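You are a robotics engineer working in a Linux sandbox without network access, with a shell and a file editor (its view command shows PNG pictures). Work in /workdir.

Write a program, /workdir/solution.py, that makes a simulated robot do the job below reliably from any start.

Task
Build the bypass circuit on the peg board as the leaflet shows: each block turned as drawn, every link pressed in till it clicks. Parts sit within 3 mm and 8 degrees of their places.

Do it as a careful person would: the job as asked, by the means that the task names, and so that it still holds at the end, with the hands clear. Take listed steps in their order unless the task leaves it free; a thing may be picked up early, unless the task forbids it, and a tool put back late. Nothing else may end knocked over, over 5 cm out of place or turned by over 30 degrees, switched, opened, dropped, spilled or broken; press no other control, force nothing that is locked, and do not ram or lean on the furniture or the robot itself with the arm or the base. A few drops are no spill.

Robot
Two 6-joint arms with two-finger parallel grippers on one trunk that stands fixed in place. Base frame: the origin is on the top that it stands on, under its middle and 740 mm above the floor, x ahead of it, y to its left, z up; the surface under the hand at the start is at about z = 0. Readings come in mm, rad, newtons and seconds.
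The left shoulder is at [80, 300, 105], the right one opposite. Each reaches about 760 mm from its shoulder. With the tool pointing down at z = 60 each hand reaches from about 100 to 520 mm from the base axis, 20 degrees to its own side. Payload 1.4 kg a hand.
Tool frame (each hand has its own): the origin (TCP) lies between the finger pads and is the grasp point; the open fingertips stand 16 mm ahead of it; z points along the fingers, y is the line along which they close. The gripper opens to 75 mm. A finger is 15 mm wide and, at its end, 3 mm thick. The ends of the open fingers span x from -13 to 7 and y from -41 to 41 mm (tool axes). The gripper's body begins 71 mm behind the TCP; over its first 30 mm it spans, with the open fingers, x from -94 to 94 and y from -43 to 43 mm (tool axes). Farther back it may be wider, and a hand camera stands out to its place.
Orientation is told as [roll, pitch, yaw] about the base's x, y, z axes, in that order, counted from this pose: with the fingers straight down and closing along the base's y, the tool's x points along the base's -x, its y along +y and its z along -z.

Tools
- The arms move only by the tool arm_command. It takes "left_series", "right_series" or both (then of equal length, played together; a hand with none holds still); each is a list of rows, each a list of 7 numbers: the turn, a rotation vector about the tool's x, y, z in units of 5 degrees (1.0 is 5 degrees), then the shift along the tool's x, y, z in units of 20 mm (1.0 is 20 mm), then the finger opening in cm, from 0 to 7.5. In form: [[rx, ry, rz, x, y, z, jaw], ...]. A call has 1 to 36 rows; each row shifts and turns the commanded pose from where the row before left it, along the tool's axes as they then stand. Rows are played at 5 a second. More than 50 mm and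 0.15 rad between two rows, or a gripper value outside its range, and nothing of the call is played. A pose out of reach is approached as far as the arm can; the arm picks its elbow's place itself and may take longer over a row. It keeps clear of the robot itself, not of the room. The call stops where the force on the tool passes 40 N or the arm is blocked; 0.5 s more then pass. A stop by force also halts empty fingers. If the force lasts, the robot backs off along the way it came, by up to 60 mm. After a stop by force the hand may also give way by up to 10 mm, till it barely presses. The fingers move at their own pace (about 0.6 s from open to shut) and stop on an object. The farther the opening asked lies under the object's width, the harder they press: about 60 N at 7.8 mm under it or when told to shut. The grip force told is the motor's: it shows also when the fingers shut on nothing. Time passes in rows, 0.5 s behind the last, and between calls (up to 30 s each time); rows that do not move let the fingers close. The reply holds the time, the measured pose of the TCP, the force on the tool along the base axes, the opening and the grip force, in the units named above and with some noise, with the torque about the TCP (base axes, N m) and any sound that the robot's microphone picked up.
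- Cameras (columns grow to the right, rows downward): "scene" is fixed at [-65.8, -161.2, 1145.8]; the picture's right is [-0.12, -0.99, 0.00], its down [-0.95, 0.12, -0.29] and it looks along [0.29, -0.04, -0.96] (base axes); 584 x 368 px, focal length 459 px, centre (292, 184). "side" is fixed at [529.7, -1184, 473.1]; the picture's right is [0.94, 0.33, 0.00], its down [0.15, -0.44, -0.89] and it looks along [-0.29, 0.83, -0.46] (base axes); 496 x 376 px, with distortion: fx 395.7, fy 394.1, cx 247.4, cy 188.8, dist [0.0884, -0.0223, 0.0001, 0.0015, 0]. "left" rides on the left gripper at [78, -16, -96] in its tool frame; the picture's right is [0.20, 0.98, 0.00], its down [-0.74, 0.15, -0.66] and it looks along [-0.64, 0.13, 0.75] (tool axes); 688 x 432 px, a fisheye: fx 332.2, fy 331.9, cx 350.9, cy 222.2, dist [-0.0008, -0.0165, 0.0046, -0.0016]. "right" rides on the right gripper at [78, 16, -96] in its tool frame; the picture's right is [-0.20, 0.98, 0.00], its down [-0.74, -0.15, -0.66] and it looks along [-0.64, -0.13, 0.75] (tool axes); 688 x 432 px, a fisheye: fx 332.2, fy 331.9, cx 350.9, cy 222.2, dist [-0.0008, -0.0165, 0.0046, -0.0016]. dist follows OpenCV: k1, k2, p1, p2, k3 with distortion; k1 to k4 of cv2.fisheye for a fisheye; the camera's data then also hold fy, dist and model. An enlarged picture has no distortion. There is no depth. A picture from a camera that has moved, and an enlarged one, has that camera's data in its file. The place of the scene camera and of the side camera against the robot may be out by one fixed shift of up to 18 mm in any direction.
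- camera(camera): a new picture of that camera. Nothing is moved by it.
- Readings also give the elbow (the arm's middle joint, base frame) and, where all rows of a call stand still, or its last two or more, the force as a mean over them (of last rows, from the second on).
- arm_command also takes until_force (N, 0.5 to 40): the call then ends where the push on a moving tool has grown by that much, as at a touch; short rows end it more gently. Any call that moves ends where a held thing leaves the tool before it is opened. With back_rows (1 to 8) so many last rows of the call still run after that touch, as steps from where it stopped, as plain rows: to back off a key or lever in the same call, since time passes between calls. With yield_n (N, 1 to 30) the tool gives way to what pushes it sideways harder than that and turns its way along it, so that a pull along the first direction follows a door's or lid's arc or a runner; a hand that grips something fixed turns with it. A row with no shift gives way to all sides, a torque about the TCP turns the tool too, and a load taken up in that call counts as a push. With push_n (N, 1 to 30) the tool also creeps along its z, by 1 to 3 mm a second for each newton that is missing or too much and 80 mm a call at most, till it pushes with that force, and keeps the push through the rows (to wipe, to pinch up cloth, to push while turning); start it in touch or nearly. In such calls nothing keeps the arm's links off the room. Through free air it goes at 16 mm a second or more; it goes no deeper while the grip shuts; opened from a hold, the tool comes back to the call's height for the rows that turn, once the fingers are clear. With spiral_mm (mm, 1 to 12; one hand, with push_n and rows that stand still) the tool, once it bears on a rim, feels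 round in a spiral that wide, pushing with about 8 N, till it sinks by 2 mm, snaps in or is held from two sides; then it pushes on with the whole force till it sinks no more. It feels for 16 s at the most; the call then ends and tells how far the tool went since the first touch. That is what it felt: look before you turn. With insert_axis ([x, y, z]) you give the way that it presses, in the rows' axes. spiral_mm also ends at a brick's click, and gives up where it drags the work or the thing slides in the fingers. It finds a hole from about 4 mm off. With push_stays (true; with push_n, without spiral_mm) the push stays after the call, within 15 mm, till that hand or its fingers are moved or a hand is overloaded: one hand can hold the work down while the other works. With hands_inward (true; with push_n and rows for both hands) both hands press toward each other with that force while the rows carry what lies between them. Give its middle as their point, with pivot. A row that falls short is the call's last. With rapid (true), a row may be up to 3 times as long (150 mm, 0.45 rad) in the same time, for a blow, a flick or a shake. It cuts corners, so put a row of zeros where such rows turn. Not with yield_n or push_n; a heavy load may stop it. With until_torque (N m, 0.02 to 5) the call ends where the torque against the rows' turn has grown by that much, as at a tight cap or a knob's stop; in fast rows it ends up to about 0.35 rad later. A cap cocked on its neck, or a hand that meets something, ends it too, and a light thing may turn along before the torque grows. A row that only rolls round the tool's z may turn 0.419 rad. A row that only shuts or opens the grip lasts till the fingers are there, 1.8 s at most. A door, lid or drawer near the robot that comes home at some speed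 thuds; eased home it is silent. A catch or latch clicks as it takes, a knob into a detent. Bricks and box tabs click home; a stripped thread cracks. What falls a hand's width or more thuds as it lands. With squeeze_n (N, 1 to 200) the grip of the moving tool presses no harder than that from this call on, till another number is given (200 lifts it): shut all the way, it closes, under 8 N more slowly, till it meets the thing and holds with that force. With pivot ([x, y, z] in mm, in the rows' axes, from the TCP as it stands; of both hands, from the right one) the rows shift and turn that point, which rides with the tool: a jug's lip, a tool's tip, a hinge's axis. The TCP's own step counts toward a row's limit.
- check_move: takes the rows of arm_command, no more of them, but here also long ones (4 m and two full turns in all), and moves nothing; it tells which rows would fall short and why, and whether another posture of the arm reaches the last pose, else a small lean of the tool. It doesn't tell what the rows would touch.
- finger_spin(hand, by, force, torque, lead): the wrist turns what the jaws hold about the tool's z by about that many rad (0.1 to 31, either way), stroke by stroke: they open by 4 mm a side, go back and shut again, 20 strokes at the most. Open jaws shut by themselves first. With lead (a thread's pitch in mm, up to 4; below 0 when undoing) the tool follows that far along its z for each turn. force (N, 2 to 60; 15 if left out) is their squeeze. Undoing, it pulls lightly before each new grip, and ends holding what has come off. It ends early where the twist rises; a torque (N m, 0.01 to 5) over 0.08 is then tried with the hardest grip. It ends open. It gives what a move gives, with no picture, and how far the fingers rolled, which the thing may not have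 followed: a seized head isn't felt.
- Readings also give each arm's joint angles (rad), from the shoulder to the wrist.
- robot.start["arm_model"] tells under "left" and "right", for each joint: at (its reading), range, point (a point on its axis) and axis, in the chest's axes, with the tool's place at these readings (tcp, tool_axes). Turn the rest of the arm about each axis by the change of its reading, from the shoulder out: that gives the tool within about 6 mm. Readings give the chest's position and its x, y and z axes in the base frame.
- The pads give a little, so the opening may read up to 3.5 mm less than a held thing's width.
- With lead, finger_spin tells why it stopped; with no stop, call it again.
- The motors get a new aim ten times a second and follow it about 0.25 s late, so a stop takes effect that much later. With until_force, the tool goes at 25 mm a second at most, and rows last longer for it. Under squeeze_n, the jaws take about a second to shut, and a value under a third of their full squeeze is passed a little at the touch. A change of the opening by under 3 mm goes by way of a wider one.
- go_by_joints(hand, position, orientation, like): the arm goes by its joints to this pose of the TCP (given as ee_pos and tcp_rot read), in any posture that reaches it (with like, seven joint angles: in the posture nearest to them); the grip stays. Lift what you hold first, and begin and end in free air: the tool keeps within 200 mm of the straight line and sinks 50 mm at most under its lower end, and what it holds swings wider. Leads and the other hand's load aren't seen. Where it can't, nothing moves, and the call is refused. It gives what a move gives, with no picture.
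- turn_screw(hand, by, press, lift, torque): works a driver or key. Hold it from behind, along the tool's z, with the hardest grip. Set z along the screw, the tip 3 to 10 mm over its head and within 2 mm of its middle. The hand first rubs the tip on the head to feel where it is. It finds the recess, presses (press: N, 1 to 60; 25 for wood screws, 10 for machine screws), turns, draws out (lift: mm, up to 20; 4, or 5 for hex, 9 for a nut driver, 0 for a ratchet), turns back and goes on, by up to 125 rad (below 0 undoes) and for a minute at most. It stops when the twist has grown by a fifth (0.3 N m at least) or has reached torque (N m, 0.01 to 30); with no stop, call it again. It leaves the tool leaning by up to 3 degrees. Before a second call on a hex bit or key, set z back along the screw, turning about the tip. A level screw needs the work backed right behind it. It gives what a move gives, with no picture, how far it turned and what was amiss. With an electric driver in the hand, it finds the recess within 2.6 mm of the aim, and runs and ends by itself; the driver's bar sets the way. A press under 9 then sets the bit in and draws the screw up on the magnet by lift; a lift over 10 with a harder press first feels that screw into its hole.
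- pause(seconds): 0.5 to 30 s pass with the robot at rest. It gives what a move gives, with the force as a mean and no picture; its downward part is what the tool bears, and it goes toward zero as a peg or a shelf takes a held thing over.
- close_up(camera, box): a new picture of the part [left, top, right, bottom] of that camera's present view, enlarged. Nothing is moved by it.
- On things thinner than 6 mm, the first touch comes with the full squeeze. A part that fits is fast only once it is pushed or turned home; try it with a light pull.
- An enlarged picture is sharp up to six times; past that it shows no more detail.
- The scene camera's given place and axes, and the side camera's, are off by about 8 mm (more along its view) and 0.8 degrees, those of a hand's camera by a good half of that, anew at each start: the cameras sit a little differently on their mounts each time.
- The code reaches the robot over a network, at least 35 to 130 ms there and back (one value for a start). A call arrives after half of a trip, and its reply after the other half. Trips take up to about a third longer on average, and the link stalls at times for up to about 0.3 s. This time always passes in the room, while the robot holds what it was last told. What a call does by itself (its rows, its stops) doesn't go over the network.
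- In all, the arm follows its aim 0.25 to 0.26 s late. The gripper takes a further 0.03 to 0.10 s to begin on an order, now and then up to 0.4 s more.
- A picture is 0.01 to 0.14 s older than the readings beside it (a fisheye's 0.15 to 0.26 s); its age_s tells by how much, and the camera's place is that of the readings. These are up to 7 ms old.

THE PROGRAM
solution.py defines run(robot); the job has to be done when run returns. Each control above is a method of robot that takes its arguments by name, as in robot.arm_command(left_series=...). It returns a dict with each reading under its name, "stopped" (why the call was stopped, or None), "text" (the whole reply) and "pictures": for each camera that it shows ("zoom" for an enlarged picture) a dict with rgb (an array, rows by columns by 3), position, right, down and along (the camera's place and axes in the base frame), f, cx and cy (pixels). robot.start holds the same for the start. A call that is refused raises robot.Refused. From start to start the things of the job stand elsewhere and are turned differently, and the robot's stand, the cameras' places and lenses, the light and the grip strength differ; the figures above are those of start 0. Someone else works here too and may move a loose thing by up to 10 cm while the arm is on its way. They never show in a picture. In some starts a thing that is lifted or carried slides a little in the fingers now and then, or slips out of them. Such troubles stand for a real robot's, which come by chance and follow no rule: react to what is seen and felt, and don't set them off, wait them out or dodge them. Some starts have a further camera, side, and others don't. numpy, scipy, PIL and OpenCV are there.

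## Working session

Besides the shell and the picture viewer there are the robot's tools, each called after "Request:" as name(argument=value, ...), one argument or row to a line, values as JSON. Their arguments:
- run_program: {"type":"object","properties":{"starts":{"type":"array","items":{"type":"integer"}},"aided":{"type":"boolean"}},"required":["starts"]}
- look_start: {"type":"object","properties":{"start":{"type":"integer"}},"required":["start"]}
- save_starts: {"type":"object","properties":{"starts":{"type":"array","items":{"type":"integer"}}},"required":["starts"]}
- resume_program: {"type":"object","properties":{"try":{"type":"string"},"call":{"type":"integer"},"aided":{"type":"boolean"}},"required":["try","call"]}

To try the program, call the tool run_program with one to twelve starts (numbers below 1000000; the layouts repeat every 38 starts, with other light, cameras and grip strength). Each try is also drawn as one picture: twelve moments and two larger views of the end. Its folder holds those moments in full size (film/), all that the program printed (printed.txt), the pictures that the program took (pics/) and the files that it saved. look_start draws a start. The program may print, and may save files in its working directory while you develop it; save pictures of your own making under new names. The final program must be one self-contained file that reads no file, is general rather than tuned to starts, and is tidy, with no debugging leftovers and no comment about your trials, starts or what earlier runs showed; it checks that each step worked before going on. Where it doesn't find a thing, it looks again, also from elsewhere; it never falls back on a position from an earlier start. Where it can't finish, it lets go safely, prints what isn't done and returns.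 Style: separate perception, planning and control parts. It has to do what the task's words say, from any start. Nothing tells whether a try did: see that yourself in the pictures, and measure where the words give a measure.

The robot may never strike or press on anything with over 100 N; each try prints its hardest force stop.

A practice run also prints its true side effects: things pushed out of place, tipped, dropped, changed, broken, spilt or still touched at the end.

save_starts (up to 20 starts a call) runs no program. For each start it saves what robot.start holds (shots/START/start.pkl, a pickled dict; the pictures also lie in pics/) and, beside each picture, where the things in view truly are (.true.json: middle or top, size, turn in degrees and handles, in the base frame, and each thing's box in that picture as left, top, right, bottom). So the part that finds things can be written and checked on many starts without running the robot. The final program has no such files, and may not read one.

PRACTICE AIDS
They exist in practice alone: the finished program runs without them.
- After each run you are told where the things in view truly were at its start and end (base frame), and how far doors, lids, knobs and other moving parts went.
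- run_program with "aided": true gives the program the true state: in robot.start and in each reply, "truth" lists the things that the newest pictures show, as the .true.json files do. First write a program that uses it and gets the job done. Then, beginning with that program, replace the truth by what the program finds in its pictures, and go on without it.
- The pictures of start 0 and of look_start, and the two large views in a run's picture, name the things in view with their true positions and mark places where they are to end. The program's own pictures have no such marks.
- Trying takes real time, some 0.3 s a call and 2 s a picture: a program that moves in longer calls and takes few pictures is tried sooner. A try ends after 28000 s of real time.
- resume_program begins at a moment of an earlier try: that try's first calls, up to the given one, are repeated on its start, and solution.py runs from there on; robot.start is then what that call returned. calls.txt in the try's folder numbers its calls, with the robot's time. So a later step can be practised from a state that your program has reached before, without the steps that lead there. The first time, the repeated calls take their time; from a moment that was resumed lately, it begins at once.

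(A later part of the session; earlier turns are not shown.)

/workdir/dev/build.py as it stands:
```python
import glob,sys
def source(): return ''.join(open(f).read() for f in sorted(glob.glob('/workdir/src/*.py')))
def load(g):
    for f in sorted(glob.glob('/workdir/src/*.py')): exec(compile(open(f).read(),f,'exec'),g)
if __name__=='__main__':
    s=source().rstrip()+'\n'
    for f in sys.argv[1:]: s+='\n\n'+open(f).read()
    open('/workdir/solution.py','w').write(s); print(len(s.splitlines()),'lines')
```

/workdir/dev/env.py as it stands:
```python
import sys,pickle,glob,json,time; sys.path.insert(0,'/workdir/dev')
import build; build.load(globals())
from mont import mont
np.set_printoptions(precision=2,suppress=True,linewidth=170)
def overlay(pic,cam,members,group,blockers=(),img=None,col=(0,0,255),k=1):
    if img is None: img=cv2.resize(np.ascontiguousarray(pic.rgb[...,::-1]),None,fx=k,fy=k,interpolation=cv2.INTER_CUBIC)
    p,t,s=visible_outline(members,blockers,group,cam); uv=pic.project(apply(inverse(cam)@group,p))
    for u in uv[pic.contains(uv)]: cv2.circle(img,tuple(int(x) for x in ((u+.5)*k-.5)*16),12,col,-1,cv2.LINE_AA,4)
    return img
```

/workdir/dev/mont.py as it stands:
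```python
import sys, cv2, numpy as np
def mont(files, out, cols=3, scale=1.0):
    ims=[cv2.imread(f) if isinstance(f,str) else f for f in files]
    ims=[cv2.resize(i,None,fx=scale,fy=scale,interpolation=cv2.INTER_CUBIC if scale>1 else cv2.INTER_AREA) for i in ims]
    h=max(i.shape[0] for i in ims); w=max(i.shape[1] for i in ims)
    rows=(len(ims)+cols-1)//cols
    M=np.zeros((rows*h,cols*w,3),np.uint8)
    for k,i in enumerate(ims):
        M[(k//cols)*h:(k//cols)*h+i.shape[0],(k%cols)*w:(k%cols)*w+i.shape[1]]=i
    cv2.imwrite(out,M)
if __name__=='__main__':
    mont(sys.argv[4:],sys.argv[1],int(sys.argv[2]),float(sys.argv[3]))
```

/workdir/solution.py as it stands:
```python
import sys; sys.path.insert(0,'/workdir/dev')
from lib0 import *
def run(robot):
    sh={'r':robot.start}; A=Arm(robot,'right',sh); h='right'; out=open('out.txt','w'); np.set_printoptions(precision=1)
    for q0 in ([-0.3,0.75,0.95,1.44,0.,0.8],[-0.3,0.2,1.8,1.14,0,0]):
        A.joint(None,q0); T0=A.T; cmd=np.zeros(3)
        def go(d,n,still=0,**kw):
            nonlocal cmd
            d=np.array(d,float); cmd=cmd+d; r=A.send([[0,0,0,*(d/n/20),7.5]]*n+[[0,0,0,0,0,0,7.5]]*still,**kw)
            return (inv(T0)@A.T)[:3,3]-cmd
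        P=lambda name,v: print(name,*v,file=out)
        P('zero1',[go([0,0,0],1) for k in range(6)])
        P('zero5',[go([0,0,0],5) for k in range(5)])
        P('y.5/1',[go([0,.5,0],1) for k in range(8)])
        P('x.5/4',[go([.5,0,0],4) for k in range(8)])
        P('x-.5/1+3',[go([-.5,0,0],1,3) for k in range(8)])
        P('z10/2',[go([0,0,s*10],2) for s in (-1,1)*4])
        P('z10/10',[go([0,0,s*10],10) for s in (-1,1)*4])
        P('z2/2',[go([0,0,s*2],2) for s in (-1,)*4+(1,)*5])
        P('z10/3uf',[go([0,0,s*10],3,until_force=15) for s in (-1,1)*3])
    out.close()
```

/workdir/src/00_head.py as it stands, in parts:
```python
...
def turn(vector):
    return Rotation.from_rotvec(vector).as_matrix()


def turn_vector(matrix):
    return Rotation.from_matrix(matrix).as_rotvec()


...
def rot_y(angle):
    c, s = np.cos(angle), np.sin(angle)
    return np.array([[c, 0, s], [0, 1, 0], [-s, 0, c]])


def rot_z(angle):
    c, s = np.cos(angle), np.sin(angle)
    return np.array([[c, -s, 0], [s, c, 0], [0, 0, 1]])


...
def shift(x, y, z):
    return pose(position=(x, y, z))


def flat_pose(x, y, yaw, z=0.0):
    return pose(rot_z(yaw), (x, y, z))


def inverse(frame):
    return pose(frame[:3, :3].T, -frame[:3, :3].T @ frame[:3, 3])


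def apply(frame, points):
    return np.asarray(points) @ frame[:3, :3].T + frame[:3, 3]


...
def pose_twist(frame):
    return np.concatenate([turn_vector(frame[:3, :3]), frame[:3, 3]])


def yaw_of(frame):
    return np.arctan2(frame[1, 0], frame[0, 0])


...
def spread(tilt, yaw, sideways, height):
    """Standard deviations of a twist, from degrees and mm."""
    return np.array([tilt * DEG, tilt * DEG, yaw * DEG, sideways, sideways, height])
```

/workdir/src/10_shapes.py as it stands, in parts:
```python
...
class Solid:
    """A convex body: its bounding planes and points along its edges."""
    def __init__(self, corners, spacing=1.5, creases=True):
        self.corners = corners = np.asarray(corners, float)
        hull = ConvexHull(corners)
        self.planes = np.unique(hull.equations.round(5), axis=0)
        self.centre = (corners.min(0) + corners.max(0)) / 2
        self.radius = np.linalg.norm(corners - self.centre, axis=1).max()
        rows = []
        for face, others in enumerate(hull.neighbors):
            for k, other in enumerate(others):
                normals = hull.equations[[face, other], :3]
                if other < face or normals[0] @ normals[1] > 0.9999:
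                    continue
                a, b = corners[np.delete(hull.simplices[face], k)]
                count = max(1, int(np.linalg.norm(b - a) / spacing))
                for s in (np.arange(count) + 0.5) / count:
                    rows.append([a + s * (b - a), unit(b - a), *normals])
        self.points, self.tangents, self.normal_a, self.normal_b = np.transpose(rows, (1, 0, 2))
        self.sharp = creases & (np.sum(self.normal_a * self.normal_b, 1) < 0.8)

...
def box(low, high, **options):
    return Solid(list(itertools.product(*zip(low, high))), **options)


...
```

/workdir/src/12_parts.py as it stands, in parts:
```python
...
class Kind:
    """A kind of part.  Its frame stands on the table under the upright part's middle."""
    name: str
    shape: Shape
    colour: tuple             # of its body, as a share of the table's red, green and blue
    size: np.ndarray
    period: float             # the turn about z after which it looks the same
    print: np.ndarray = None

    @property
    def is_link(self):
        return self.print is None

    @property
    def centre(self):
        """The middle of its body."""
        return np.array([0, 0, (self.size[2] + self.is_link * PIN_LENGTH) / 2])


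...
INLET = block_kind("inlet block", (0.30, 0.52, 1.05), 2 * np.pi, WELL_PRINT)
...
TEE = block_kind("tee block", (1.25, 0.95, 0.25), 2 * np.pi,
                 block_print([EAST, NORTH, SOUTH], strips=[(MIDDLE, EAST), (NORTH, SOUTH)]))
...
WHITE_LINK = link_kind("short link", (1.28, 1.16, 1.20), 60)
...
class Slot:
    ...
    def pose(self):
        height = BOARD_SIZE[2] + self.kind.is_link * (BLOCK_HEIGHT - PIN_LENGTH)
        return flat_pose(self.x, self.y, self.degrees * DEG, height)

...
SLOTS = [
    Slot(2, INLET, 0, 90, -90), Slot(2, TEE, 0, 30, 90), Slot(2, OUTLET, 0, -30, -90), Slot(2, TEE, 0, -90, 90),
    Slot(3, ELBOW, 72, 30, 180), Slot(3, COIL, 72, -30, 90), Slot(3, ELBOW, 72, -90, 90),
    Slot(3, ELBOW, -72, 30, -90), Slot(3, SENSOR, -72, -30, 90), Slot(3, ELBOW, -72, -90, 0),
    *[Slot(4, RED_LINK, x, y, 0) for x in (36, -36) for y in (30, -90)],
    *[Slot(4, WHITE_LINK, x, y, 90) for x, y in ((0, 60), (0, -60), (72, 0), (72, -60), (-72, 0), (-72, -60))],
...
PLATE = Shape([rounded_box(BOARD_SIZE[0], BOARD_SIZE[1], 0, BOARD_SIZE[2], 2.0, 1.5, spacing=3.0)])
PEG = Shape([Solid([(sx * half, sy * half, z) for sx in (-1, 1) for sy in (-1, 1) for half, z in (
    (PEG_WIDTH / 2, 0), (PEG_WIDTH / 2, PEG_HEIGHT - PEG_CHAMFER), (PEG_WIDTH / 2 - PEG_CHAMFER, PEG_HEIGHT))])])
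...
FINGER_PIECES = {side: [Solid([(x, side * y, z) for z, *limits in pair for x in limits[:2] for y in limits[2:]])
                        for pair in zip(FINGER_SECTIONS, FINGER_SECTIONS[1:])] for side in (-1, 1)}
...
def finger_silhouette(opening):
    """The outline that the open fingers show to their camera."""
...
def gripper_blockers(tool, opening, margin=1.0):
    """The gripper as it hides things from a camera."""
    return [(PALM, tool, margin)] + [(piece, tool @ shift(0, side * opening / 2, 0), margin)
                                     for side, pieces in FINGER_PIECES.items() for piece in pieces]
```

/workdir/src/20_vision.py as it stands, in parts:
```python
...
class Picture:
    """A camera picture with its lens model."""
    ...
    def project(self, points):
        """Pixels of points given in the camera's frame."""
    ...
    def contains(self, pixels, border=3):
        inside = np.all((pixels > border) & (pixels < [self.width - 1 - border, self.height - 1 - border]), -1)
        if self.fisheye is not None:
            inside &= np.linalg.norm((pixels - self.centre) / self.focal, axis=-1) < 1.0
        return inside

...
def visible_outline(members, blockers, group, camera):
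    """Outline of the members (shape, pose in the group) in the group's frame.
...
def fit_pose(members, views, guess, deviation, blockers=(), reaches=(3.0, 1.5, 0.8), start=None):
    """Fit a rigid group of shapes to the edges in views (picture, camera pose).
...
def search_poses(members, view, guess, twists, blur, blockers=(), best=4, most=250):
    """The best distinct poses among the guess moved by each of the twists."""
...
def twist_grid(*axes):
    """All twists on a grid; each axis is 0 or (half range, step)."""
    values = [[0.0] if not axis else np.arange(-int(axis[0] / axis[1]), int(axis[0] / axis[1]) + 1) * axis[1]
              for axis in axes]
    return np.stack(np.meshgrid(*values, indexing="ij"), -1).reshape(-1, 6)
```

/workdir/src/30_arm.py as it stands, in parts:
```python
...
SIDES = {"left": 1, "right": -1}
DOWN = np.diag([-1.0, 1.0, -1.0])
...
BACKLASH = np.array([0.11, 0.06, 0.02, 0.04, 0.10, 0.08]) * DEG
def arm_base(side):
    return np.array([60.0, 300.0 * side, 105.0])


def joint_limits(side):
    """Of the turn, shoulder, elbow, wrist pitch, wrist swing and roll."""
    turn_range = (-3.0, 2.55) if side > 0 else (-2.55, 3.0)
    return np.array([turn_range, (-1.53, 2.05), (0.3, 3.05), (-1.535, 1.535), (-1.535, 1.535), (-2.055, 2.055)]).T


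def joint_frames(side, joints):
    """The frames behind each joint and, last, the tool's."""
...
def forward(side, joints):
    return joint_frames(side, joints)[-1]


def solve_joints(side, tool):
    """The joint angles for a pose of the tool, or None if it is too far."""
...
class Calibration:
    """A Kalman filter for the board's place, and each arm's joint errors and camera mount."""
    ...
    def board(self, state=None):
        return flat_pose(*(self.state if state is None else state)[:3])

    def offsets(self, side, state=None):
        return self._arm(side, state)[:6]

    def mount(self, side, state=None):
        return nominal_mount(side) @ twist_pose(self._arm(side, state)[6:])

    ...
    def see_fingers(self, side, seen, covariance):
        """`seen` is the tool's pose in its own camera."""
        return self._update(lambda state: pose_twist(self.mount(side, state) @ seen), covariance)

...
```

View /workdir/dev/m1.png

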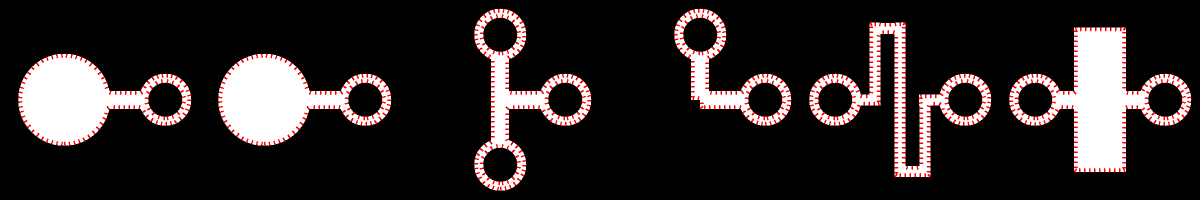

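```bash
cd /workdir
cat > src/40_room.py <<'E'
# ======================================================================
# Planning: room for the arms, and paths
# ======================================================================

@dataclass
class Body:
    """A solid at a pose, with the distance that others keep from it."""
    solid: Solid
    pose: np.ndarray
    margin: float


def coarse_box(low, high):
    return box(low, high, spacing=18.0)


ARM_PIECES = [  # the index of the joint frame that carries the piece, and the piece
    (0, coarse_box((-42, -45, -105), (62, 45, 45))),
    (1, coarse_box((-42, -48, -40), (42, 48, 306))),
    (2, coarse_box((-42, -45, -42), (80, 45, 92))),
    (2, coarse_box((60, -38, 26), (278, 38, 94))),
    (3, coarse_box((-45, -42, -108), (52, 42, 34))),
    (5, coarse_box((-34, -34, -70), (34, 34, 34))),
    (6, coarse_box((-96, -44, -101), (9, 44, -62))),
]
CAMERA_PIECES = {side: box((64, -16 * side - 14, -114), (96, -16 * side + 14, -84), spacing=10.0) for side in (-1, 1)}
CAMERA_STALK = coarse_box((0, -24, -125), (80, 24, -98))
FINGER_BODIES = {side: [Solid(piece.corners, spacing=3.0 + 5 * index) for index, piece in enumerate(pieces)]
                 + [box((-95, min(side, 26 * side), -71), (7, max(side, 26 * side), -42), spacing=10.0)]
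                 for side, pieces in FINGER_PIECES.items()}
MAST = [Body(coarse_box((-58, -58, 0), (58, 58, 75)), np.eye(4), 3.0),
        Body(coarse_box((-24, -24, 0), (24, 24, 1200)), np.eye(4), 6.0)]
ARM_PLATES = [Body(coarse_box((-38, -102, 0), (38, 102, 4)), shift(60, 300 * side, 0), 0.0) for side in (-1, 1)]


def hand_bodies(side, tool, opening):
    bodies = [Body(piece, tool @ shift(0, finger * opening / 2, 0), margin)
              for finger, pieces in FINGER_BODIES.items() for piece, margin in zip(pieces, (0.0, 1.0, 3.0))]
    return bodies + [Body(CAMERA_PIECES[side], tool, 3.0), Body(CAMERA_STALK, tool, 3.0)]


def arm_bodies(side, joints, opening):
    """All of an arm, from its foot to its fingers."""
    frames = joint_frames(side, joints)
    return [Body(piece, frames[index], 4.0) for index, piece in ARM_PIECES] + hand_bodies(side, frames[-1], opening)


class Room:
    """What stands in an arm's way."""

    def __init__(self, bodies):
        self.bodies = bodies
        self.centres = np.array([apply(body.pose, body.solid.centre) for body in bodies])
        self.reaches = np.array([body.solid.radius + body.margin for body in bodies])
        self.planes = [body.solid.planes @ inverse(body.pose) - [0, 0, 0, body.margin] for body in bodies]

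    def clearance(self, movers, enough=10.0, table=True):
        """The least gap between the movers and the room, margins taken off, or `enough`."""
        least = enough
        for mover in movers:
            centre, reach = apply(mover.pose, mover.solid.centre), mover.solid.radius + mover.margin
            if table and centre[2] - reach < least:
                least = min(least, apply(mover.pose, mover.solid.corners)[:, 2].min() - mover.margin)
            near = np.flatnonzero(np.linalg.norm(self.centres - centre, axis=1) - self.reaches - reach < least)
            points = None
            for planes in (self.planes[index] for index in near):
                if (planes[:, :3] @ centre + planes[:, 3]).max() - reach < least:
                    points = apply(mover.pose, mover.solid.hull_points) if points is None else points
                    least = min(least, (points @ planes[:, :3].T + planes[:, 3]).max(1).min() - mover.margin)
        return least


@dataclass
class Posture:
    """What decides an arm's outline, apart from its joint angles."""
    side: int
    offsets: np.ndarray
    opening: float
    load: tuple = None        # the kind and the pose in the tool's frame of a held part

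    def joints_for(self, tool, spare=0.03):
        """Joint angles that put the tool there and keep off the joints' ends, or None."""
        joints = solve_joints(self.side, tool)
        return joints if joints is not None and self.allows(joints, spare) else None

    def allows(self, joints, spare):
        low, high = joint_limits(self.side)
        if np.any(joints - self.offsets < low + spare) or np.any(joints - self.offsets > high - spare):
            return False
        wrist = joint_frames(self.side, joints)[4][:3, 3] - arm_base(self.side)
        return wrist[:2] @ [np.cos(joints[0]), np.sin(joints[0])] > 75

    def clearance(self, room, joints, enough=10.0, with_load=True):
        bodies = arm_bodies(self.side, joints, self.opening)
        foot, upper_arm, hand = bodies[0], bodies[1], bodies[4:]
        if with_load and self.load:
            kind, held = self.load
            hand.append(Body(kind.bounds, forward(self.side, joints) @ held, 0.0))
        gap = room.clearance(bodies[2:4] + hand, enough)
        return gap if gap < 0 else Room([foot, upper_arm]).clearance(hand, gap, table=False)


def joint_path(side, start, end, step=25.0):
    """Joint angles on the straight way between two postures, close enough for checks and rows."""
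    levers = np.array([550, 550, 450, 300, 260, 220])
    count = int(np.linalg.norm((end - start) * levers) / step) + 1
    return list(start + np.outer(np.arange(1, count + 1) / count, end - start))


def line_path(posture, start, end, step=15.0, spare=0.01):
    """Joint angles that take the tool straight from one pose to another, or None."""
    swing, way = turn_vector(start[:3, :3].T @ end[:3, :3]), end[:3, 3] - start[:3, 3]
    count = int(max(np.linalg.norm(way), 200 * np.linalg.norm(swing)) / step) + 1
    path = [posture.joints_for(pose(start[:3, :3] @ turn(swing * share), start[:3, 3] + way * share), spare)
            for share in np.arange(1, count + 1) / count]
    return None if any(joints is None for joints in path) else path


def find_path(posture, room, start, end, wanted=12.0):
    """A free way between two postures, through at most two others, or None."""
    side = posture.side
    ends = [posture.clearance(room, joints, wanted) for joints in (start, end)]

    def leg(a, b):
        path = joint_path(side, a, b)
        for joints in path[::4] + path:
            from_ends = [np.abs(joints - other).max() for other in (start, end)]
            need = min(wanted, *(gap - 1.5 + 40 * far for gap, far in zip(ends, from_ends)))
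            if not posture.allows(joints, -0.03) or posture.clearance(room, joints, wanted) < need:
                return None
        return path

    def drawn_in(joints, share):
        return joints + share * np.array([0, -0.3 - joints[1], 1.8 - joints[2], 1.3 - joints[3], -joints[4], 0])

    random = np.random.default_rng(0)
    detours = [[]] + [[drawn_in((start + end) / 2, share)] for share in (0.2, 0.5)]
    detours += [[drawn_in(start, share), drawn_in(end, share)] for share in (0.2, 0.5, 1.0)]
    detours += [[drawn_in(joints, random.random()) + random.normal(0, [0.2, 0.2, 0.3, 0.3, 0.2, 0.5])
                 for joints in (start, end)] for _ in range(80)]
    for stops in detours:
        path = []
        for a, b in zip([start] + stops, stops + [end]):
            part = leg(a, b)
            if part is None:
                break
            path += part
        else:
            return path
    return None


E
python3 - <<'E'
p='/workdir/src/10_shapes.py'; s=open(p).read()
s=s.replace('''        self.sharp = creases''','''        self.hull_points = np.vstack([corners, self.points])
        self.sharp = creases''')
open(p,'w').write(s)
p='/workdir/src/12_parts.py'; s=open(p).read()
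s=s.replace('''    print: np.ndarray = None

''','''    print: np.ndarray = None

    def __post_init__(self):
        self.bounds = box(self.size * [-0.5, -0.5, 0], self.size * [0.5, 0.5, 1], spacing=6.0)

''')
open(p,'w').write(s)
E
cat > src/60_control.py <<'E'
# ======================================================================
# Control: the arms and their cameras
# ======================================================================

class Arm:
    """One arm: where it truly is, and the calls that move it."""

    def __init__(self, rig, name):
        self.rig, self.name, self.side = rig, name, SIDES[name]
        self.jaw = 75.0
        self.load = None
        self.play = np.zeros(6)
        self.motor_joints = None

    def read(self, reply):
        told = pose(Rotation.from_euler("xyz", reply[self.name + "_tcp_rot"]).as_matrix() @ DOWN,
                    reply[self.name + "_ee_pos"])
        joints = solve_joints(self.side, told)
        if joints is None:
            angles = np.array(reply[self.name + "_joint angles"])[[0, 1, 3, 4, 5, 6]] - [0, 0, 0, 0, np.pi / 2, 0]
            joints = angles * [-self.side, 1, 1, 1, self.side, self.side]
        if self.motor_joints is not None:
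            self.play = np.clip(self.play - (joints - self.motor_joints), -BACKLASH, BACKLASH)
        self.motor_joints = joints
        self.opening = reply[self.name + "_grip_width"]
        self.force = np.array(reply[self.name + "_ft_force"])

    @property
    def link_joints(self):
        return self.motor_joints + self.play

    @property
    def joints(self):
        return self.link_joints + self.rig.calibration.offsets(self.side)

    @property
    def tool(self):
        return forward(self.side, self.joints)

    @property
    def camera(self):
        return self.rig.calibration.camera(self.side, self.link_joints)

    @property
    def posture(self):
        return Posture(self.side, self.rig.calibration.offsets(self.side), self.opening, self.load)

    def send(self, rows, **options):
        """Play rows; the reason if they were stopped, else None."""
        for first in range(0, len(rows), 36):
            reply = self.rig.call("arm_command", **{self.name + "_series": rows[first:first + 36]}, **options)
            if reply["stopped"]:
                return reply["stopped"]
        return None

    def follow(self, path, **options):
        """Go through a list of joint angles, one row for each."""
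        lead = self.motor_joints - self.joints
        poses = [forward(self.side, joints + lead) for joints in [self.joints, *path]]
        steps = [pose_twist(inverse(a) @ b) / ([5 * DEG] * 3 + [20] * 3) for a, b in zip(poses, poses[1:])]
        return self.send([[*map(float, step), self.jaw / 10] for step in steps], **options)

    def line(self, target, step=15.0, **options):
        path = line_path(self.posture, self.tool, target, step, spare=-0.04)
        return "out of reach" if path is None else self.follow(path, **options)

    def set_jaw(self, opening, **options):
        self.jaw = float(np.clip(opening, 0, 75))
        return self.send([[0, 0, 0, 0, 0, 0, self.jaw / 10]] * 2, **options)

    def picture(self):
        return Picture(self.rig.robot.camera(camera=self.name)["pictures"][self.name])


class Rig:
    """The robot as a whole."""

    def __init__(self, robot):
        self.robot = robot
        self.calibration = Calibration()
        self.arms = [Arm(self, name) for name in SIDES]
        self.read(robot.start)

    def read(self, reply):
        self.reply = reply
        for arm in self.arms:
            arm.read(reply)

    def call(self, name, **arguments):
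        self.read(getattr(self.robot, name)(**arguments))
        return self.reply


E
cat > dev/exp1.py <<'E'
import pickle
np.set_printoptions(precision=2,suppress=True,linewidth=170)
OUT=open('out.txt','w'); LOG=[]
def P(*a): print(*a,file=OUT,flush=True)
def goq(A,q): return A.follow(joint_path(A.side,A.joints,np.array(q,float),30))
def go(A,T): return goq(A,solve_joints(A.side,T))
def down(x,y,z,yaw): return pose(rot_z(yaw)@DOWN,(x,y,z))
def up(T,z): return shift(0,0,z)@T
def cov(f): return np.linalg.inv(f.information+np.diag(1/spread(30,30,100,100)**2))
def fingers(A,pic):
    M=A.rig.calibration.mount(A.side); f=fit_pose([(finger_silhouette(A.opening),inverse(M))],[(pic,M)],M,spread(.35,.35,3.5,3.5),reaches=(8,5,3,1.5,.8,.6))
    J=twist_adjoint(M); A.rig.calibration.see_fingers(A.side,inverse(M)@f.pose@inverse(M),J@cov(f)@J.T)
def twist_adjoint(T):
    R=T[:3,:3]; return np.block([[R,np.zeros((3,3))],[np.cross(T[:3,3],R.T).T,R]])
def board_members(placed): return [(PLATE,np.eye(4))]+[(PEG,shift(s.x,s.y,10)) for s in SLOTS[:10] if s not in placed]+[(s.kind.shape,s.pose) for s in placed]
def see_board(A,pic,placed,first=False):
    C=A.rig.calibration; cam=A.camera; B=C.board(); M=board_members(placed); bl=gripper_blockers(A.tool,A.opening,1.5)
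    if A.load: bl.append((A.load[0].bounds,A.tool@A.load[1],1.5))
    if first:
        G=[(s,inverse(cam)@B@f) for s,f in M]
        c=search_poses(G,(pic,cam),cam,twist_grid((9*DEG,1.5*DEG),(9*DEG,1.5*DEG),(7.5*DEG,2.5*DEG),0,0,(16,8)),8,bl,best=5)
        f=max([fit_pose(G,[(pic,cam)],cam,spread(6,6,20,20),bl,reaches=(8,5,3,1.5,1),start=s) for s in c],key=lambda f:f.support); B=f.pose@inverse(cam)@B
    f=fit_pose(M,[(pic,cam)],B,spread(.7,.7,2,2),bl,reaches=(3,2,1,.8))
    ok=C.see_board(A.side,A.link_joints,inverse(cam)@f.pose,cov(f)); P('board',ok,round(f.support,2),f.count,pose_twist(inverse(B)@f.pose)*[57,57,57,1,1,1],C.state[:3])
    LOG.append(('board',pic,cam,M,f.pose,bl)); return A.camera@inverse(cam)@f.pose
def shot(A): A.rig.call('pause',seconds=.5); return A.picture()
def stairs(A,T,hs):
    for h in hs:
        A.line(up(T,h),5); e=A.tool[:3,3]-T[:3,3]; P('  stair',h,e,turn_vector(T[:3,:3].T@A.tool[:3,:3])/DEG)
def pick(A,kind,x,y,slot):
    best=None; B=A.rig.calibration.board()
    az=np.arctan2(y-300*A.side,x-60); go(A,down(x,y,70,az)); pic=shot(A); cam=A.camera; bl=gripper_blockers(A.tool,A.opening); fs=[]
    for yaw in np.arange(0,kind.period-.01,np.pi/6):
        for s in search_poses([(kind.shape,np.eye(4))],(pic,cam),flat_pose(x,y,yaw),twist_grid(0,0,(15*DEG,5*DEG),(12,1.5),(12,1.5),0),3,bl,best=1):
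            fs.append(fit_pose([(kind.shape,np.eye(4))],[(pic,cam)],s,spread(1,8,5,2),bl))
    f=max(fs,key=lambda f:f.support); T=f.pose; P(kind.name,round(f.support,2),T[:3,3],turn_vector(T[:3,:3])/DEG); LOG.append(('part',pic,cam,[(kind.shape,np.eye(4))],T,bl))
    T=flat_pose(*T[:2,3],yaw_of(T),T[2,3]); c=[]
    for a in np.arange(0,360,180 if kind.is_link else 90)*DEG:
        G=flat_pose(0,0,a)@pose(DOWN,(-2,0,25 if kind.is_link else 21))
        for b in np.arange(0,6.2,kind.period):
            S=slot.pose@flat_pose(0,0,b); qs=[A.posture.joints_for(X) for X in (T@G,up(T@G,40),B@S@G,up(B@S@G,30))]
            if all(q is not None for q in qs): c.append((max(abs(q[5]) for q in qs),G,S))
    _,G,S=min(c,key=lambda c:c[0]); A.jaw=kind.size[1]+16; go(A,up(T@G,40)); stairs(A,T@G,(12,4,0)); A.set_jaw(0); P('held',A.opening,A.rig.reply[A.name+'_grasp_force'],A.force)
    A.load=(kind,inverse(G)); A.line(up(A.tool,50)); return S
def place(A,S,placed,gap):
    kind=A.load[0]; B=A.rig.calibration.board(); go(A,up(B@S@inverse(A.load[1]),40)); A.line(up(B@S@inverse(A.load[1]),gap+12))
    for h in ((7,),(4,2,1)):
        pic=shot(A); bl=gripper_blockers(A.tool,A.opening,.7); f=fit_pose([(kind.shape,np.eye(4))],[(pic,A.camera)],A.tool@A.load[1],np.array([1*DEG,3*DEG,1*DEG,2,1.5,2]),bl)
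        LOG.append(('held',pic,A.camera,[(kind.shape,np.eye(4))],f.pose,bl)); H=inverse(A.tool)@f.pose; P('inhand',round(f.support,2),f.count,pose_twist(inverse(A.load[1])@H)*[57,57,57,1,1,1],A.opening); A.load=(kind,H)
        B=see_board(A,pic,placed); T=B@S@inverse(H); P('  off',A.tool[:3,3]-T[:3,3]); stairs(A,T,[gap+x for x in h])
    for k in range(24):
        st=A.follow([solve_joints(A.side,up(A.tool,-1))]*3); r=A.rig.reply; m=r[A.name+'_mean force']
        P('  push',k,A.tool[:3,3]-T[:3,3],m,A.opening,st,[x for x in r if not x.startswith(('left','right','chest')) and x not in('stopped','text','clock','pictures')],r.get('sound',''))
        if abs(m[2])>(36 if kind.is_link else 14) or st: break
    P(r['text']); LOG.append(('in',shot(A),A.camera,[(kind.shape,np.eye(4))],A.tool@H,[]))
    A.line(up(A.tool,k*.3)); A.load=None; A.set_jaw(kind.size[1]+12); A.line(up(A.tool,50)); A.set_jaw(75)
def run(robot):
    rig=Rig(robot); L,R=rig.arms; rig.calibration.state[:2]=305,-5; placed=[]
    try:
        for A in rig.arms:
            fingers(A,Picture(robot.start['pictures'][A.name])); goq(A,[A.joints[0],-.2,1.8,1.45,0,0])
        goq(R,[-1.5,-.2,1.8,1.45,0,0])
        for k,(x,y,z,a) in enumerate([(300,10,150,-.9),(290,20,110,.4),(320,20,110,-2.2)]):
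            go(L,down(x,y,z,a)@pose(rot_y(.0))); see_board(L,shot(L),placed,k==0)
        for kind,x,y,slot in [(INLET,151,14,SLOTS[0]),(TEE,201,474,SLOTS[1]),(WHITE_LINK,116,-96,SLOTS[14])]:
            S=pick(L,kind,x,y,slot); place(L,S,placed,6 if kind.is_link else 7); placed.append(slot)
            see_board(L,shot(L),placed)
    finally:
        pickle.dump([(n,vars(p),c,[(visible_outline(m,b,T,c)[0],T)]) for n,p,c,m,T,b in LOG],open('log.pkl','wb'))
E
python3 dev/build.py dev/exp1.py
```

```text
966 lines
```

Request:
run_program(
  starts=[7],
)

```text
start 7: the program ran to its end; ended at 199 s after 148 calls; force stops 0; side effects: none; picture: runs/012_start7/film.png
truly, at the start (base frame, mm): inlet block middle [151.0, 14.0, 9.0], turned -92.0 degrees; outlet block middle [332.0, 175.0, 9.0], turned -170.0 degrees; tee block middle [201.0, 474.0, 9.0], turned 42.0 degrees; tee block middle [535.0, 293.0, 9.0], turned -56.0 degrees; coil block middle [284.0, 251.0, 9.0], turned 98.0 degrees; sensor block middle [315.0, 379.0, 9.0], turned -53.0 degrees; elbow block middle [187.0, 220.0, 9.0], turned 7.0 degrees; elbow block middle [392.0, 299.0, 9.0], turned -83.0 degrees; elbow block middle [419.0, 162.0, 9.0], turned 13.0 degrees; elbow block middle [347.0, 477.0, 9.0], turned -147.0 degrees; short link middle [253.0, -158.0, 9.0], turned -143.0 degrees; short link middle [116.0, -96.0, 9.0], turned -31.0 degrees; short link middle [45.0, -141.0, 9.0], turned -77.0 degrees; short link middle [85.0, -46.0, 9.0], turned -176.0 degrees; short link middle [228.0, -397.0, 9.0], turned 20.0 degrees; short link middle [330.0, -434.0, 9.0], turned -111.0 degrees
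truly, at the end (base frame, mm): inlet block middle [310.0, 90.0, 21.0], turned -90.0 degrees; outlet block middle [332.0, 175.0, 9.0], turned -170.0 degrees; tee block middle [310.0, 30.0, 21.0], turned -90.0 degrees; tee block middle [535.0, 293.0, 9.0], turned -56.0 degrees; coil block middle [284.0, 251.0, 9.0], turned 98.0 degrees; sensor block middle [315.0, 379.0, 9.0], turned -53.0 degrees; elbow block middle [187.0, 220.0, 9.0], turned 7.0 degrees; elbow block middle [392.0, 299.0, 9.0], turned -83.0 degrees; elbow block middle [419.0, 162.0, 9.0], turned 13.0 degrees; elbow block middle [347.0, 477.0, 9.0], turned -147.0 degrees; short link middle [253.0, -158.0, 9.0], turned -143.0 degrees; short link middle [310.0, 60.0, 32.0], turned -89.0 degrees; short link middle [45.0, -141.0, 9.0], turned -77.0 degrees; short link middle [85.0, -46.0, 9.0], turned -176.0 degrees; short link middle [228.0, -397.0, 9.0], turned 20.0 degrees; short link middle [330.0, -434.0, 9.0], turned -111.0 degrees
```

```bash
cd /workdir; cat runs/012_start7/out.txt | cut -c1-900
```

```text
board True 0.68 1295 [-0.    0.    0.   -0.    0.01 -0.  ] [306.41   1.29  -0.03]
board True 0.47 1176 [ 0.69  0.13  0.05  2.8  -1.65  0.85] [309.7   -2.79  -0.01]
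board True 0.72 1353 [-0.57 -0.35  0.07  1.6  -0.04  3.98] [312.65  -5.7   -0.01]
inlet block 0.93 [151.7    5.52   0.55] [ -0.35  -0.29 -92.  ]
  stair 12 [ 0.81 -1.04 12.56] [-0.05 -0.18  1.24]
  stair 4 [ 0.41 -0.6   3.2 ] [0.04 0.28 1.09]
  stair 0 [-0.49  1.14 -1.77] [0.02 0.24 0.33]
held 39.6 53.7 [-0.8 -1.5  2.7]
inhand 0.99 204 [-0.24 -0.54  0.15  0.77 -0.13  2.71] 39.6
board True 0.81 406 [-0.37  0.33  0.22 -0.46  0.7   1.16] [313.03  -5.95  -0.01]
  off [ 0.82  1.2  21.98]
  stair 14 [ 0.16  1.06 14.32] [-0.07  0.28  0.47]
inhand 0.99 204 [-0.09  0.07 -0.04 -0.09 -0.05  0.03] 39.6
board True 0.83 374 [-0.34  0.25  0.06 -0.83  0.05  0.98] [313.5   -5.93  -0.  ]
  off [ 0.85  0.97 13.94]
  stair 11 [ 1.07  0.74 11.81] [0.06 0.4  0.43]
  stair 9 [-0.19  0.64  7.66] [0.2  0.13 0.36]
  stair 8 [ 0.01 -0.48  6.95] [ 0.04 -0.16 -0.16]
  push 0 [-0.65 -1.36  6.25] [0.76, -0.61, -0.09] 39.6 None [] 
  push 1 [-0.41 -1.63  6.15] [0.18, -0.47, 0.01] 39.6 None [] 
  push 2 [-0.78 -1.25  4.27] [0.99, -0.62, 0.59] 39.6 None [] 
  push 3 [-0.84 -1.22  3.91] [1.22, -0.22, 0.23] 39.6 None [] 
  push 4 [-0.61 -1.46  3.49] [0.37, 0.03, 0.28] 39.6 None [] 
  push 5 [-0.55 -1.52  3.04] [0.33, 1.31, 0.37] 39.6 None [] 
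  push 6 [-0.4  -1.67  1.47] [0.45, 0.5, 0.28] 39.6 None [] 
  push 7 [-0.55 -1.75  1.05] [0.25, 0.99, 0.97] 39.6 None [] 
  push 8 [-0.72 -1.58  0.32] [0.26, 0.64, 1.51] 39.6 None [] 
  push 9 [-0.94 -1.67 -0.18] [0.1, 0.13, 2.35] 39.6 None [] 
  push 10 [-0.96 -1.49 -0.36] [0.36, -0.57, 5.23] 39.6 None [] 
  push 11 [-1.   -1.14 -1.27] [1.31, -2.19, 10.77] 39.6 None [] 
  push 12 [-0.96 -1.06 -1.24] [0.73, -1.68, 11.16] 39.6 None [] 
  push 13 [-1.15 -0.69 -1.56] [1.48, -3.03, 15.11] 39.6 None [] 
clock: 70.1
left_ee_pos: [311.4, 88.7, 29.7]
left_tcp_rot: [0.01, -0.01, -1.615]
left_ft_force: [0.4, -2.6, 15.1]
left_mean force: [1.48, -3.03, 15.11]
left_torque: [0.19, 0.26, 0.03]
left_grip_width: 39.6
left_grasp_force: 53.8
left_joint angles: [0.798, 0.367, 0.0, 1.772, 0.99, 1.571, -0.819]
left_elbow: [140.2, 217.8, 351.0]
right_ee_pos: [72.1, -492.8, 176.4]
right_tcp_rot: [-0.012, -0.098, -1.497]
right_ft_force: [0.4, 2.1, 0.0]
right_mean force: [0.12, -0.28, -0.19]
right_torque: [-0.02, 0.0, -0.02]
right_grip_width: 75.0
right_grasp_force: 0.1
right_joint angles: [-1.497, -0.201, 0.0, 1.787, 1.457, 1.583, -0.002]
right_elbow: [57.9, -266.9, 364.0]
left joints allow a turn about the tool's z of: [1.222, -2.967]
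chest position: [-0.0, -0.1, 105.0]
chest axes: [[1.0, 0.0, 0.0002], [0.0, 1.0, 0.0001], [-0.0002, -0.0001, 1.0]]
board True 0.83 820 [-0.17  0.06  0.15 -0.72 -0.07  0.94] [313.52  -5.75  -0.  ]
tee block 0.86 [199.8  479.26  -1.66] [  -1.29    0.72 -137.63]
  stair 12 [-0.73 -0.99 12.08] [0.06 0.14 0.47]
  stair 4 [0.41 0.8  4.59] [ 0.07 -0.14  0.56]
  stair 0 [-0.07  0.22  0.25] [ 0.08 -0.11  0.56]
held 39.6 53.7 [-1.  -0.4  4.4]
inhand 0.96 281 [-0.54 -1.67 -0.17  0.5   0.07  1.39] 39.6
board True 0.85 839 [-0.33  0.02  0.24 -0.05  0.31  0.91] [314.18  -6.17  -0.  ]
  off [-2.73  0.8  20.96]
  stair 14 [ 1.12  2.51 11.7 ] [-0.25  1.61  0.34]
inhand 0.96 280 [-0.14 -0.04  0.06  0.09 -0.05  0.08] 39.6
board True 0.86 839 [-0.26 -0.06  0.13 -0.7  -0.47  0.65] [314.71  -5.89  -0.  ]
  off [ 2.12  2.48 11.38]
  stair 11 [ 0.45  0.91 11.1 ] [-0.13  0.3   0.32]
  stair 9 [-0.54 -0.24  9.  ] [ 0.24 -0.37  0.24]
  stair 8 [ 0.19 -1.57  9.58] [ 0.15 -0.71  0.23]
  push 0 [ 0.97 -2.17  9.03] [-0.7, 0.89, -0.15] 39.6 None [] 
  push 1 [ 0.97 -2.17  9.03] [-0.5, 0.11, -0.09] 39.6 None [] 
  push 2 [ 0.9  -2.08  8.52] [-0.1, -0.2, -0.09] 39.6 None [] 
  push 3 [ 0.52 -1.19  7.44] [0.03, 0.01, 0.05] 39.6 None [] 
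  push 4 [ 0.74 -1.5   7.17] [-0.33, -0.03, 0.16] 39.6 None [] 
  push 5 [ 0.58 -0.82  5.77] [-0.13, 0.61, 1.38] 39.6 None [] 
  push 6 [ 0.4  -0.61  4.18] [-0.33, 0.09, 0.49] 39.6 None [] 
  push 7 [ 0.45 -0.66  3.98] [-0.54, 0.12, 0.06] 39.6 None [] 
  push 8 [ 0.48 -0.59  2.87] [-0.16, -0.01, 0.15] 39.6 None [] 
  push 9 [ 0.58 -0.68  1.96] [-0.18, 0.01, 0.29] 39.6 None [] 
  push 10 [ 0.41 -0.48  0.66] [-0.09, -0.07, 0.55] 39.6 None [] 
  push 11 [ 0.41 -0.48  0.46] [-0.05, 0.02, 0.41] 39.6 None [] 
  push 12 [ 0.23 -0.27  0.1 ] [0.28, -0.49, 4.74] 39.6 None [] 
  push 13 [ 0.13 -0.18  0.02] [1.23, -2.14, 9.49] 39.6 None [] 
  push 14 [ 0.15 -0.2  -0.47] [0.32, -1.62, 9.68] 39.6 None [] 
  push 15 [ 0.06 -0.09 -0.65] [0.62, -2.81, 13.14] 39.6 None [] 
  push 16 [-0.07  0.06 -1.28] [1.07, -2.95, 15.77] 39.6 None [] 
clock: 130.7
left_ee_pos: [312.2, 28.3, 32.1]
left_tcp_rot: [-0.016, -0.054, -1.616]
left_ft_force: [0.8, -2.4, 14.6]
left_mean force: [1.07, -2.95, 15.77]
left_torque: [0.23, 0.24, -0.04]
left_grip_width: 39.6
left_grasp_force: 53.7
left_joint angles: [0.881, 0.517, 0.0, 1.534, 1.061, 1.524, -0.735]
left_elbow: [156.0, 184.0, 334.2]
right_ee_pos: [72.0, -492.8, 176.4]
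right_tcp_rot: [-0.012, -0.098, -1.496]
right_ft_force: [-0.7, -0.7, 0.2]
right_mean force: [-0.15, 0.18, 0.11]
right_torque: [-0.01, 0.02, 0.04]
right_grip_width: 75.0
right_grasp_force: 0.1
right_joint angles: [-1.497, -0.201, 0.0, 1.787, 1.457, 1.583, -0.002]
right_elbow: [57.9, -266.9, 364.0]
left joints allow a turn about the tool's z of: [1.222, -2.967]
chest position: [-0.0, -0.1, 105.0]
chest axes: [[1.0, 0.0, 0.0002], [0.0, 1.0, 0.0], [-0.0002, 0.0, 1.0]]
board True 0.82 1255 [-0.17  0.13  0.02 -0.99 -0.69  0.58] [315.34  -5.41  -0.  ]
short link 0.99 [ 118.48 -106.6     0.05] [ -0.35   0.77 149.87]
  stair 12 [-0.51  0.63 13.15] [-0.31 -0.05 -1.09]
  stair 4 [ 2.23 -1.2   7.29] [ 0.21 -0.52 -1.41]
  stair 0 [ 2.3   0.47 -0.47] [ 0.17 -0.42 -0.26]
held 11.0 53.8 [0.4 2.3 1.1]
inhand 0.77 56 [ 0.16  1.65 -0.47  1.41 -0.52  1.01] 11.0
board True 0.86 1003 [-0.09  0.12  0.07 -0.02  0.16  0.3 ] [315.36  -5.46  -0.  ]
  off [ 2.71  1.66 22.23]
  stair 13 [ 0.2  -1.12 12.54] [ 0.56 -0.63  0.88]
inhand 0.98 58 [ 0.38 -0.95 -0.45  0.9   0.51  0.94] 11.0
board True 0.86 919 [-0.07  0.03 -0.07 -0.78 -0.46  0.24] [315.53  -5.26   0.  ]
  off [ 0.77 -0.36 12.99]
  stair 10 [-1.29  1.25  7.47] [0.69 0.53 0.18]
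  stair 8 [0.32 0.04 7.97] [-0.1   0.15  0.06]
  stair 7 [ 0.97 -0.49  7.2 ] [-0.28  0.01  0.05]
  push 0 [ 0.5  -0.16  5.47] [1.11, -1.17, 0.13] 11.0 None [] 
  push 1 [ 0.82 -0.54  5.33] [1.12, -1.1, -0.01] 11.0 None [] 
  push 2 [ 0.88 -0.66  5.31] [0.38, -0.89, -0.01] 11.0 None [] 
  push 3 [ 1.28 -1.22  5.04] [0.21, -0.29, 0.21] 11.0 None [] 
  push 4 [ 1.3  -1.34  4.14] [0.14, -0.14, 0.32] 11.0 None [] 
  push 5 [ 0.81 -0.78  2.29] [0.53, -0.37, 0.73] 11.0 None [] 
  push 6 [ 0.82 -0.78  2.22] [0.21, -0.36, 0.16] 11.0 None [] 
  push 7 [ 1.01 -1.01  1.64] [-0.24, 0.14, 0.52] 11.0 None [] 
  push 8 [ 1.01 -1.   -0.04] [0.04, 0.12, 0.31] 11.0 None [] 
  push 9 [ 0.77 -1.09 -0.82] [-0.55, 0.56, 0.37] 11.0 None [] 
  push 10 [ 0.87 -1.42 -1.2 ] [0.0, 0.22, 0.73] 11.0 None [] 
  push 11 [ 0.75 -1.3  -2.25] [-0.11, -0.08, 2.73] 11.0 None ['heard'] 
  push 12 [ 0.64 -1.27 -2.42] [0.53, -1.13, 7.34] 11.0 None [] 
  push 13 [ 0.5  -1.04 -3.38] [1.08, -1.79, 10.56] 11.0 None [] 
  push 14 [ 0.48 -1.03 -3.79] [0.78, -1.95, 12.99] 11.0 None [] 
  push 15 [ 0.56 -0.94 -3.88] [0.85, -2.16, 12.63] 11.0 None [] 
  push 16 [ 0.5  -0.88 -4.08] [1.12, -2.52, 14.89] 11.0 None [] 
  push 17 [ 0.48 -0.86 -4.18] [0.46, -1.4, 15.86] 11.0 None [] 
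  push 18 [ 0.47 -0.84 -4.35] [0.33, -1.08, 16.91] 11.0 None [] 
  push 19 [ 0.36 -0.68 -4.27] [0.58, -2.84, 19.4] 11.0 None [] 
  push 20 [ 0.54 -0.52 -4.56] [-0.11, -1.71, 19.14] 11.0 None [] 
  push 21 [ 0.25 -0.18 -4.96] [0.63, -3.34, 22.43] 11.0 None [] 
  push 22 [ 0.69 -0.69 -4.54] [-1.08, -2.45, 24.02] 11.0 None [] 
  push 23 [-0.17  0.4  -5.52] [-0.28, -2.73, 23.96] 11.0 None [] 
clock: 191.3
left_ee_pos: [311.1, 56.3, 42.8]
left_tcp_rot: [0.021, 0.0, -1.604]
left_ft_force: [-0.8, -2.4, 23.6]
left_mean force: [-0.28, -2.73, 23.96]
left_torque: [-0.11, 0.31, -0.05]
left_grip_width: 11.0
left_grasp_force: 53.9
left_joint angles: [0.862, 0.442, 0.0, 1.613, 1.073, 1.585, -0.742]
left_elbow: [145.9, 199.0, 344.2]
right_ee_pos: [72.0, -492.8, 176.3]
right_tcp_rot: [-0.012, -0.098, -1.496]
right_ft_force: [-0.4, 0.1, -0.2]
right_mean force: [-0.06, -0.01, -0.28]
right_torque: [0.01, -0.01, -0.04]
right_grip_width: 75.0
right_grasp_force: 0.0
right_joint angles: [-1.497, -0.201, 0.0, 1.787, 1.457, 1.583, -0.002]
right_elbow: [57.9, -266.9, 364.0]
left joints allow a turn about the tool's z of: [1.222, -2.967]
chest position: [-0.0, -0.1, 105.0]
chest axes: [[1.0, 0.0, 0.0002], [0.0, 1.0, 0.0], [-0.0002, 0.0, 1.0]]
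board True 0.84 1353 [-0.1   0.19  0.06 -0.19  0.07  0.3 ] [315.57  -5.24   0.  ]
```

```bash
cd /workdir
grep -i -B1 -A1 "click" runs/012_start7/calls.txt runs/012_start7/printed.txt | head; cat > dev/showlog.py <<'E'
from env import *
def load(run):
    out=[]
    for n,v,c,L in pickle.load(open(f'/workdir/runs/{run}/log.pkl','rb')):
        p=Picture.__new__(Picture); p.__dict__.update(v); out.append((n,p,c,L))
    return out
def draw(p,c,L,k=2,crop=None,dots=True):
    im=cv2.resize(p.rgb[...,::-1].copy(),None,fx=k,fy=k,interpolation=cv2.INTER_CUBIC); U=[]
    for pts,T in L:
        uv=p.project(apply(inverse(c)@T,pts)); uv=uv[p.contains(uv)]; U.append(uv)
        if dots:
            for u in uv: cv2.circle(im,tuple(int(x) for x in ((u+.5)*k-.5)*16),12,(0,0,255),-1,cv2.LINE_AA,4)
    if crop:
        m=np.clip(np.vstack(U).mean(0),crop,[p.width-crop,p.height-crop])*k; im=im[int(m[1]-crop*k):int(m[1]+crop*k),int(m[0]-crop*k):int(m[0]+crop*k)]
    return im
E
cd dev; cat > t.py <<'E'
from showlog import *
L=load('012_start7'); print([l[0] for l in L])
ims=[draw(*L[i][1:],k=4,crop=55) for i in (17,18,20,22)]+[draw(*L[22][1:],k=4,crop=55,dots=False),draw(*L[23][1:],k=1)[:,124:564]]
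mont(ims,'m1.png',3,1)
E
python3 t.py
```

```text
['board', 'board', 'board', 'part', 'held', 'board', 'held', 'board', 'in', 'board', 'part', 'held', 'board', 'held', 'board', 'in', 'board', 'part', 'held', 'board', 'held', 'board', 'in', 'board']
```

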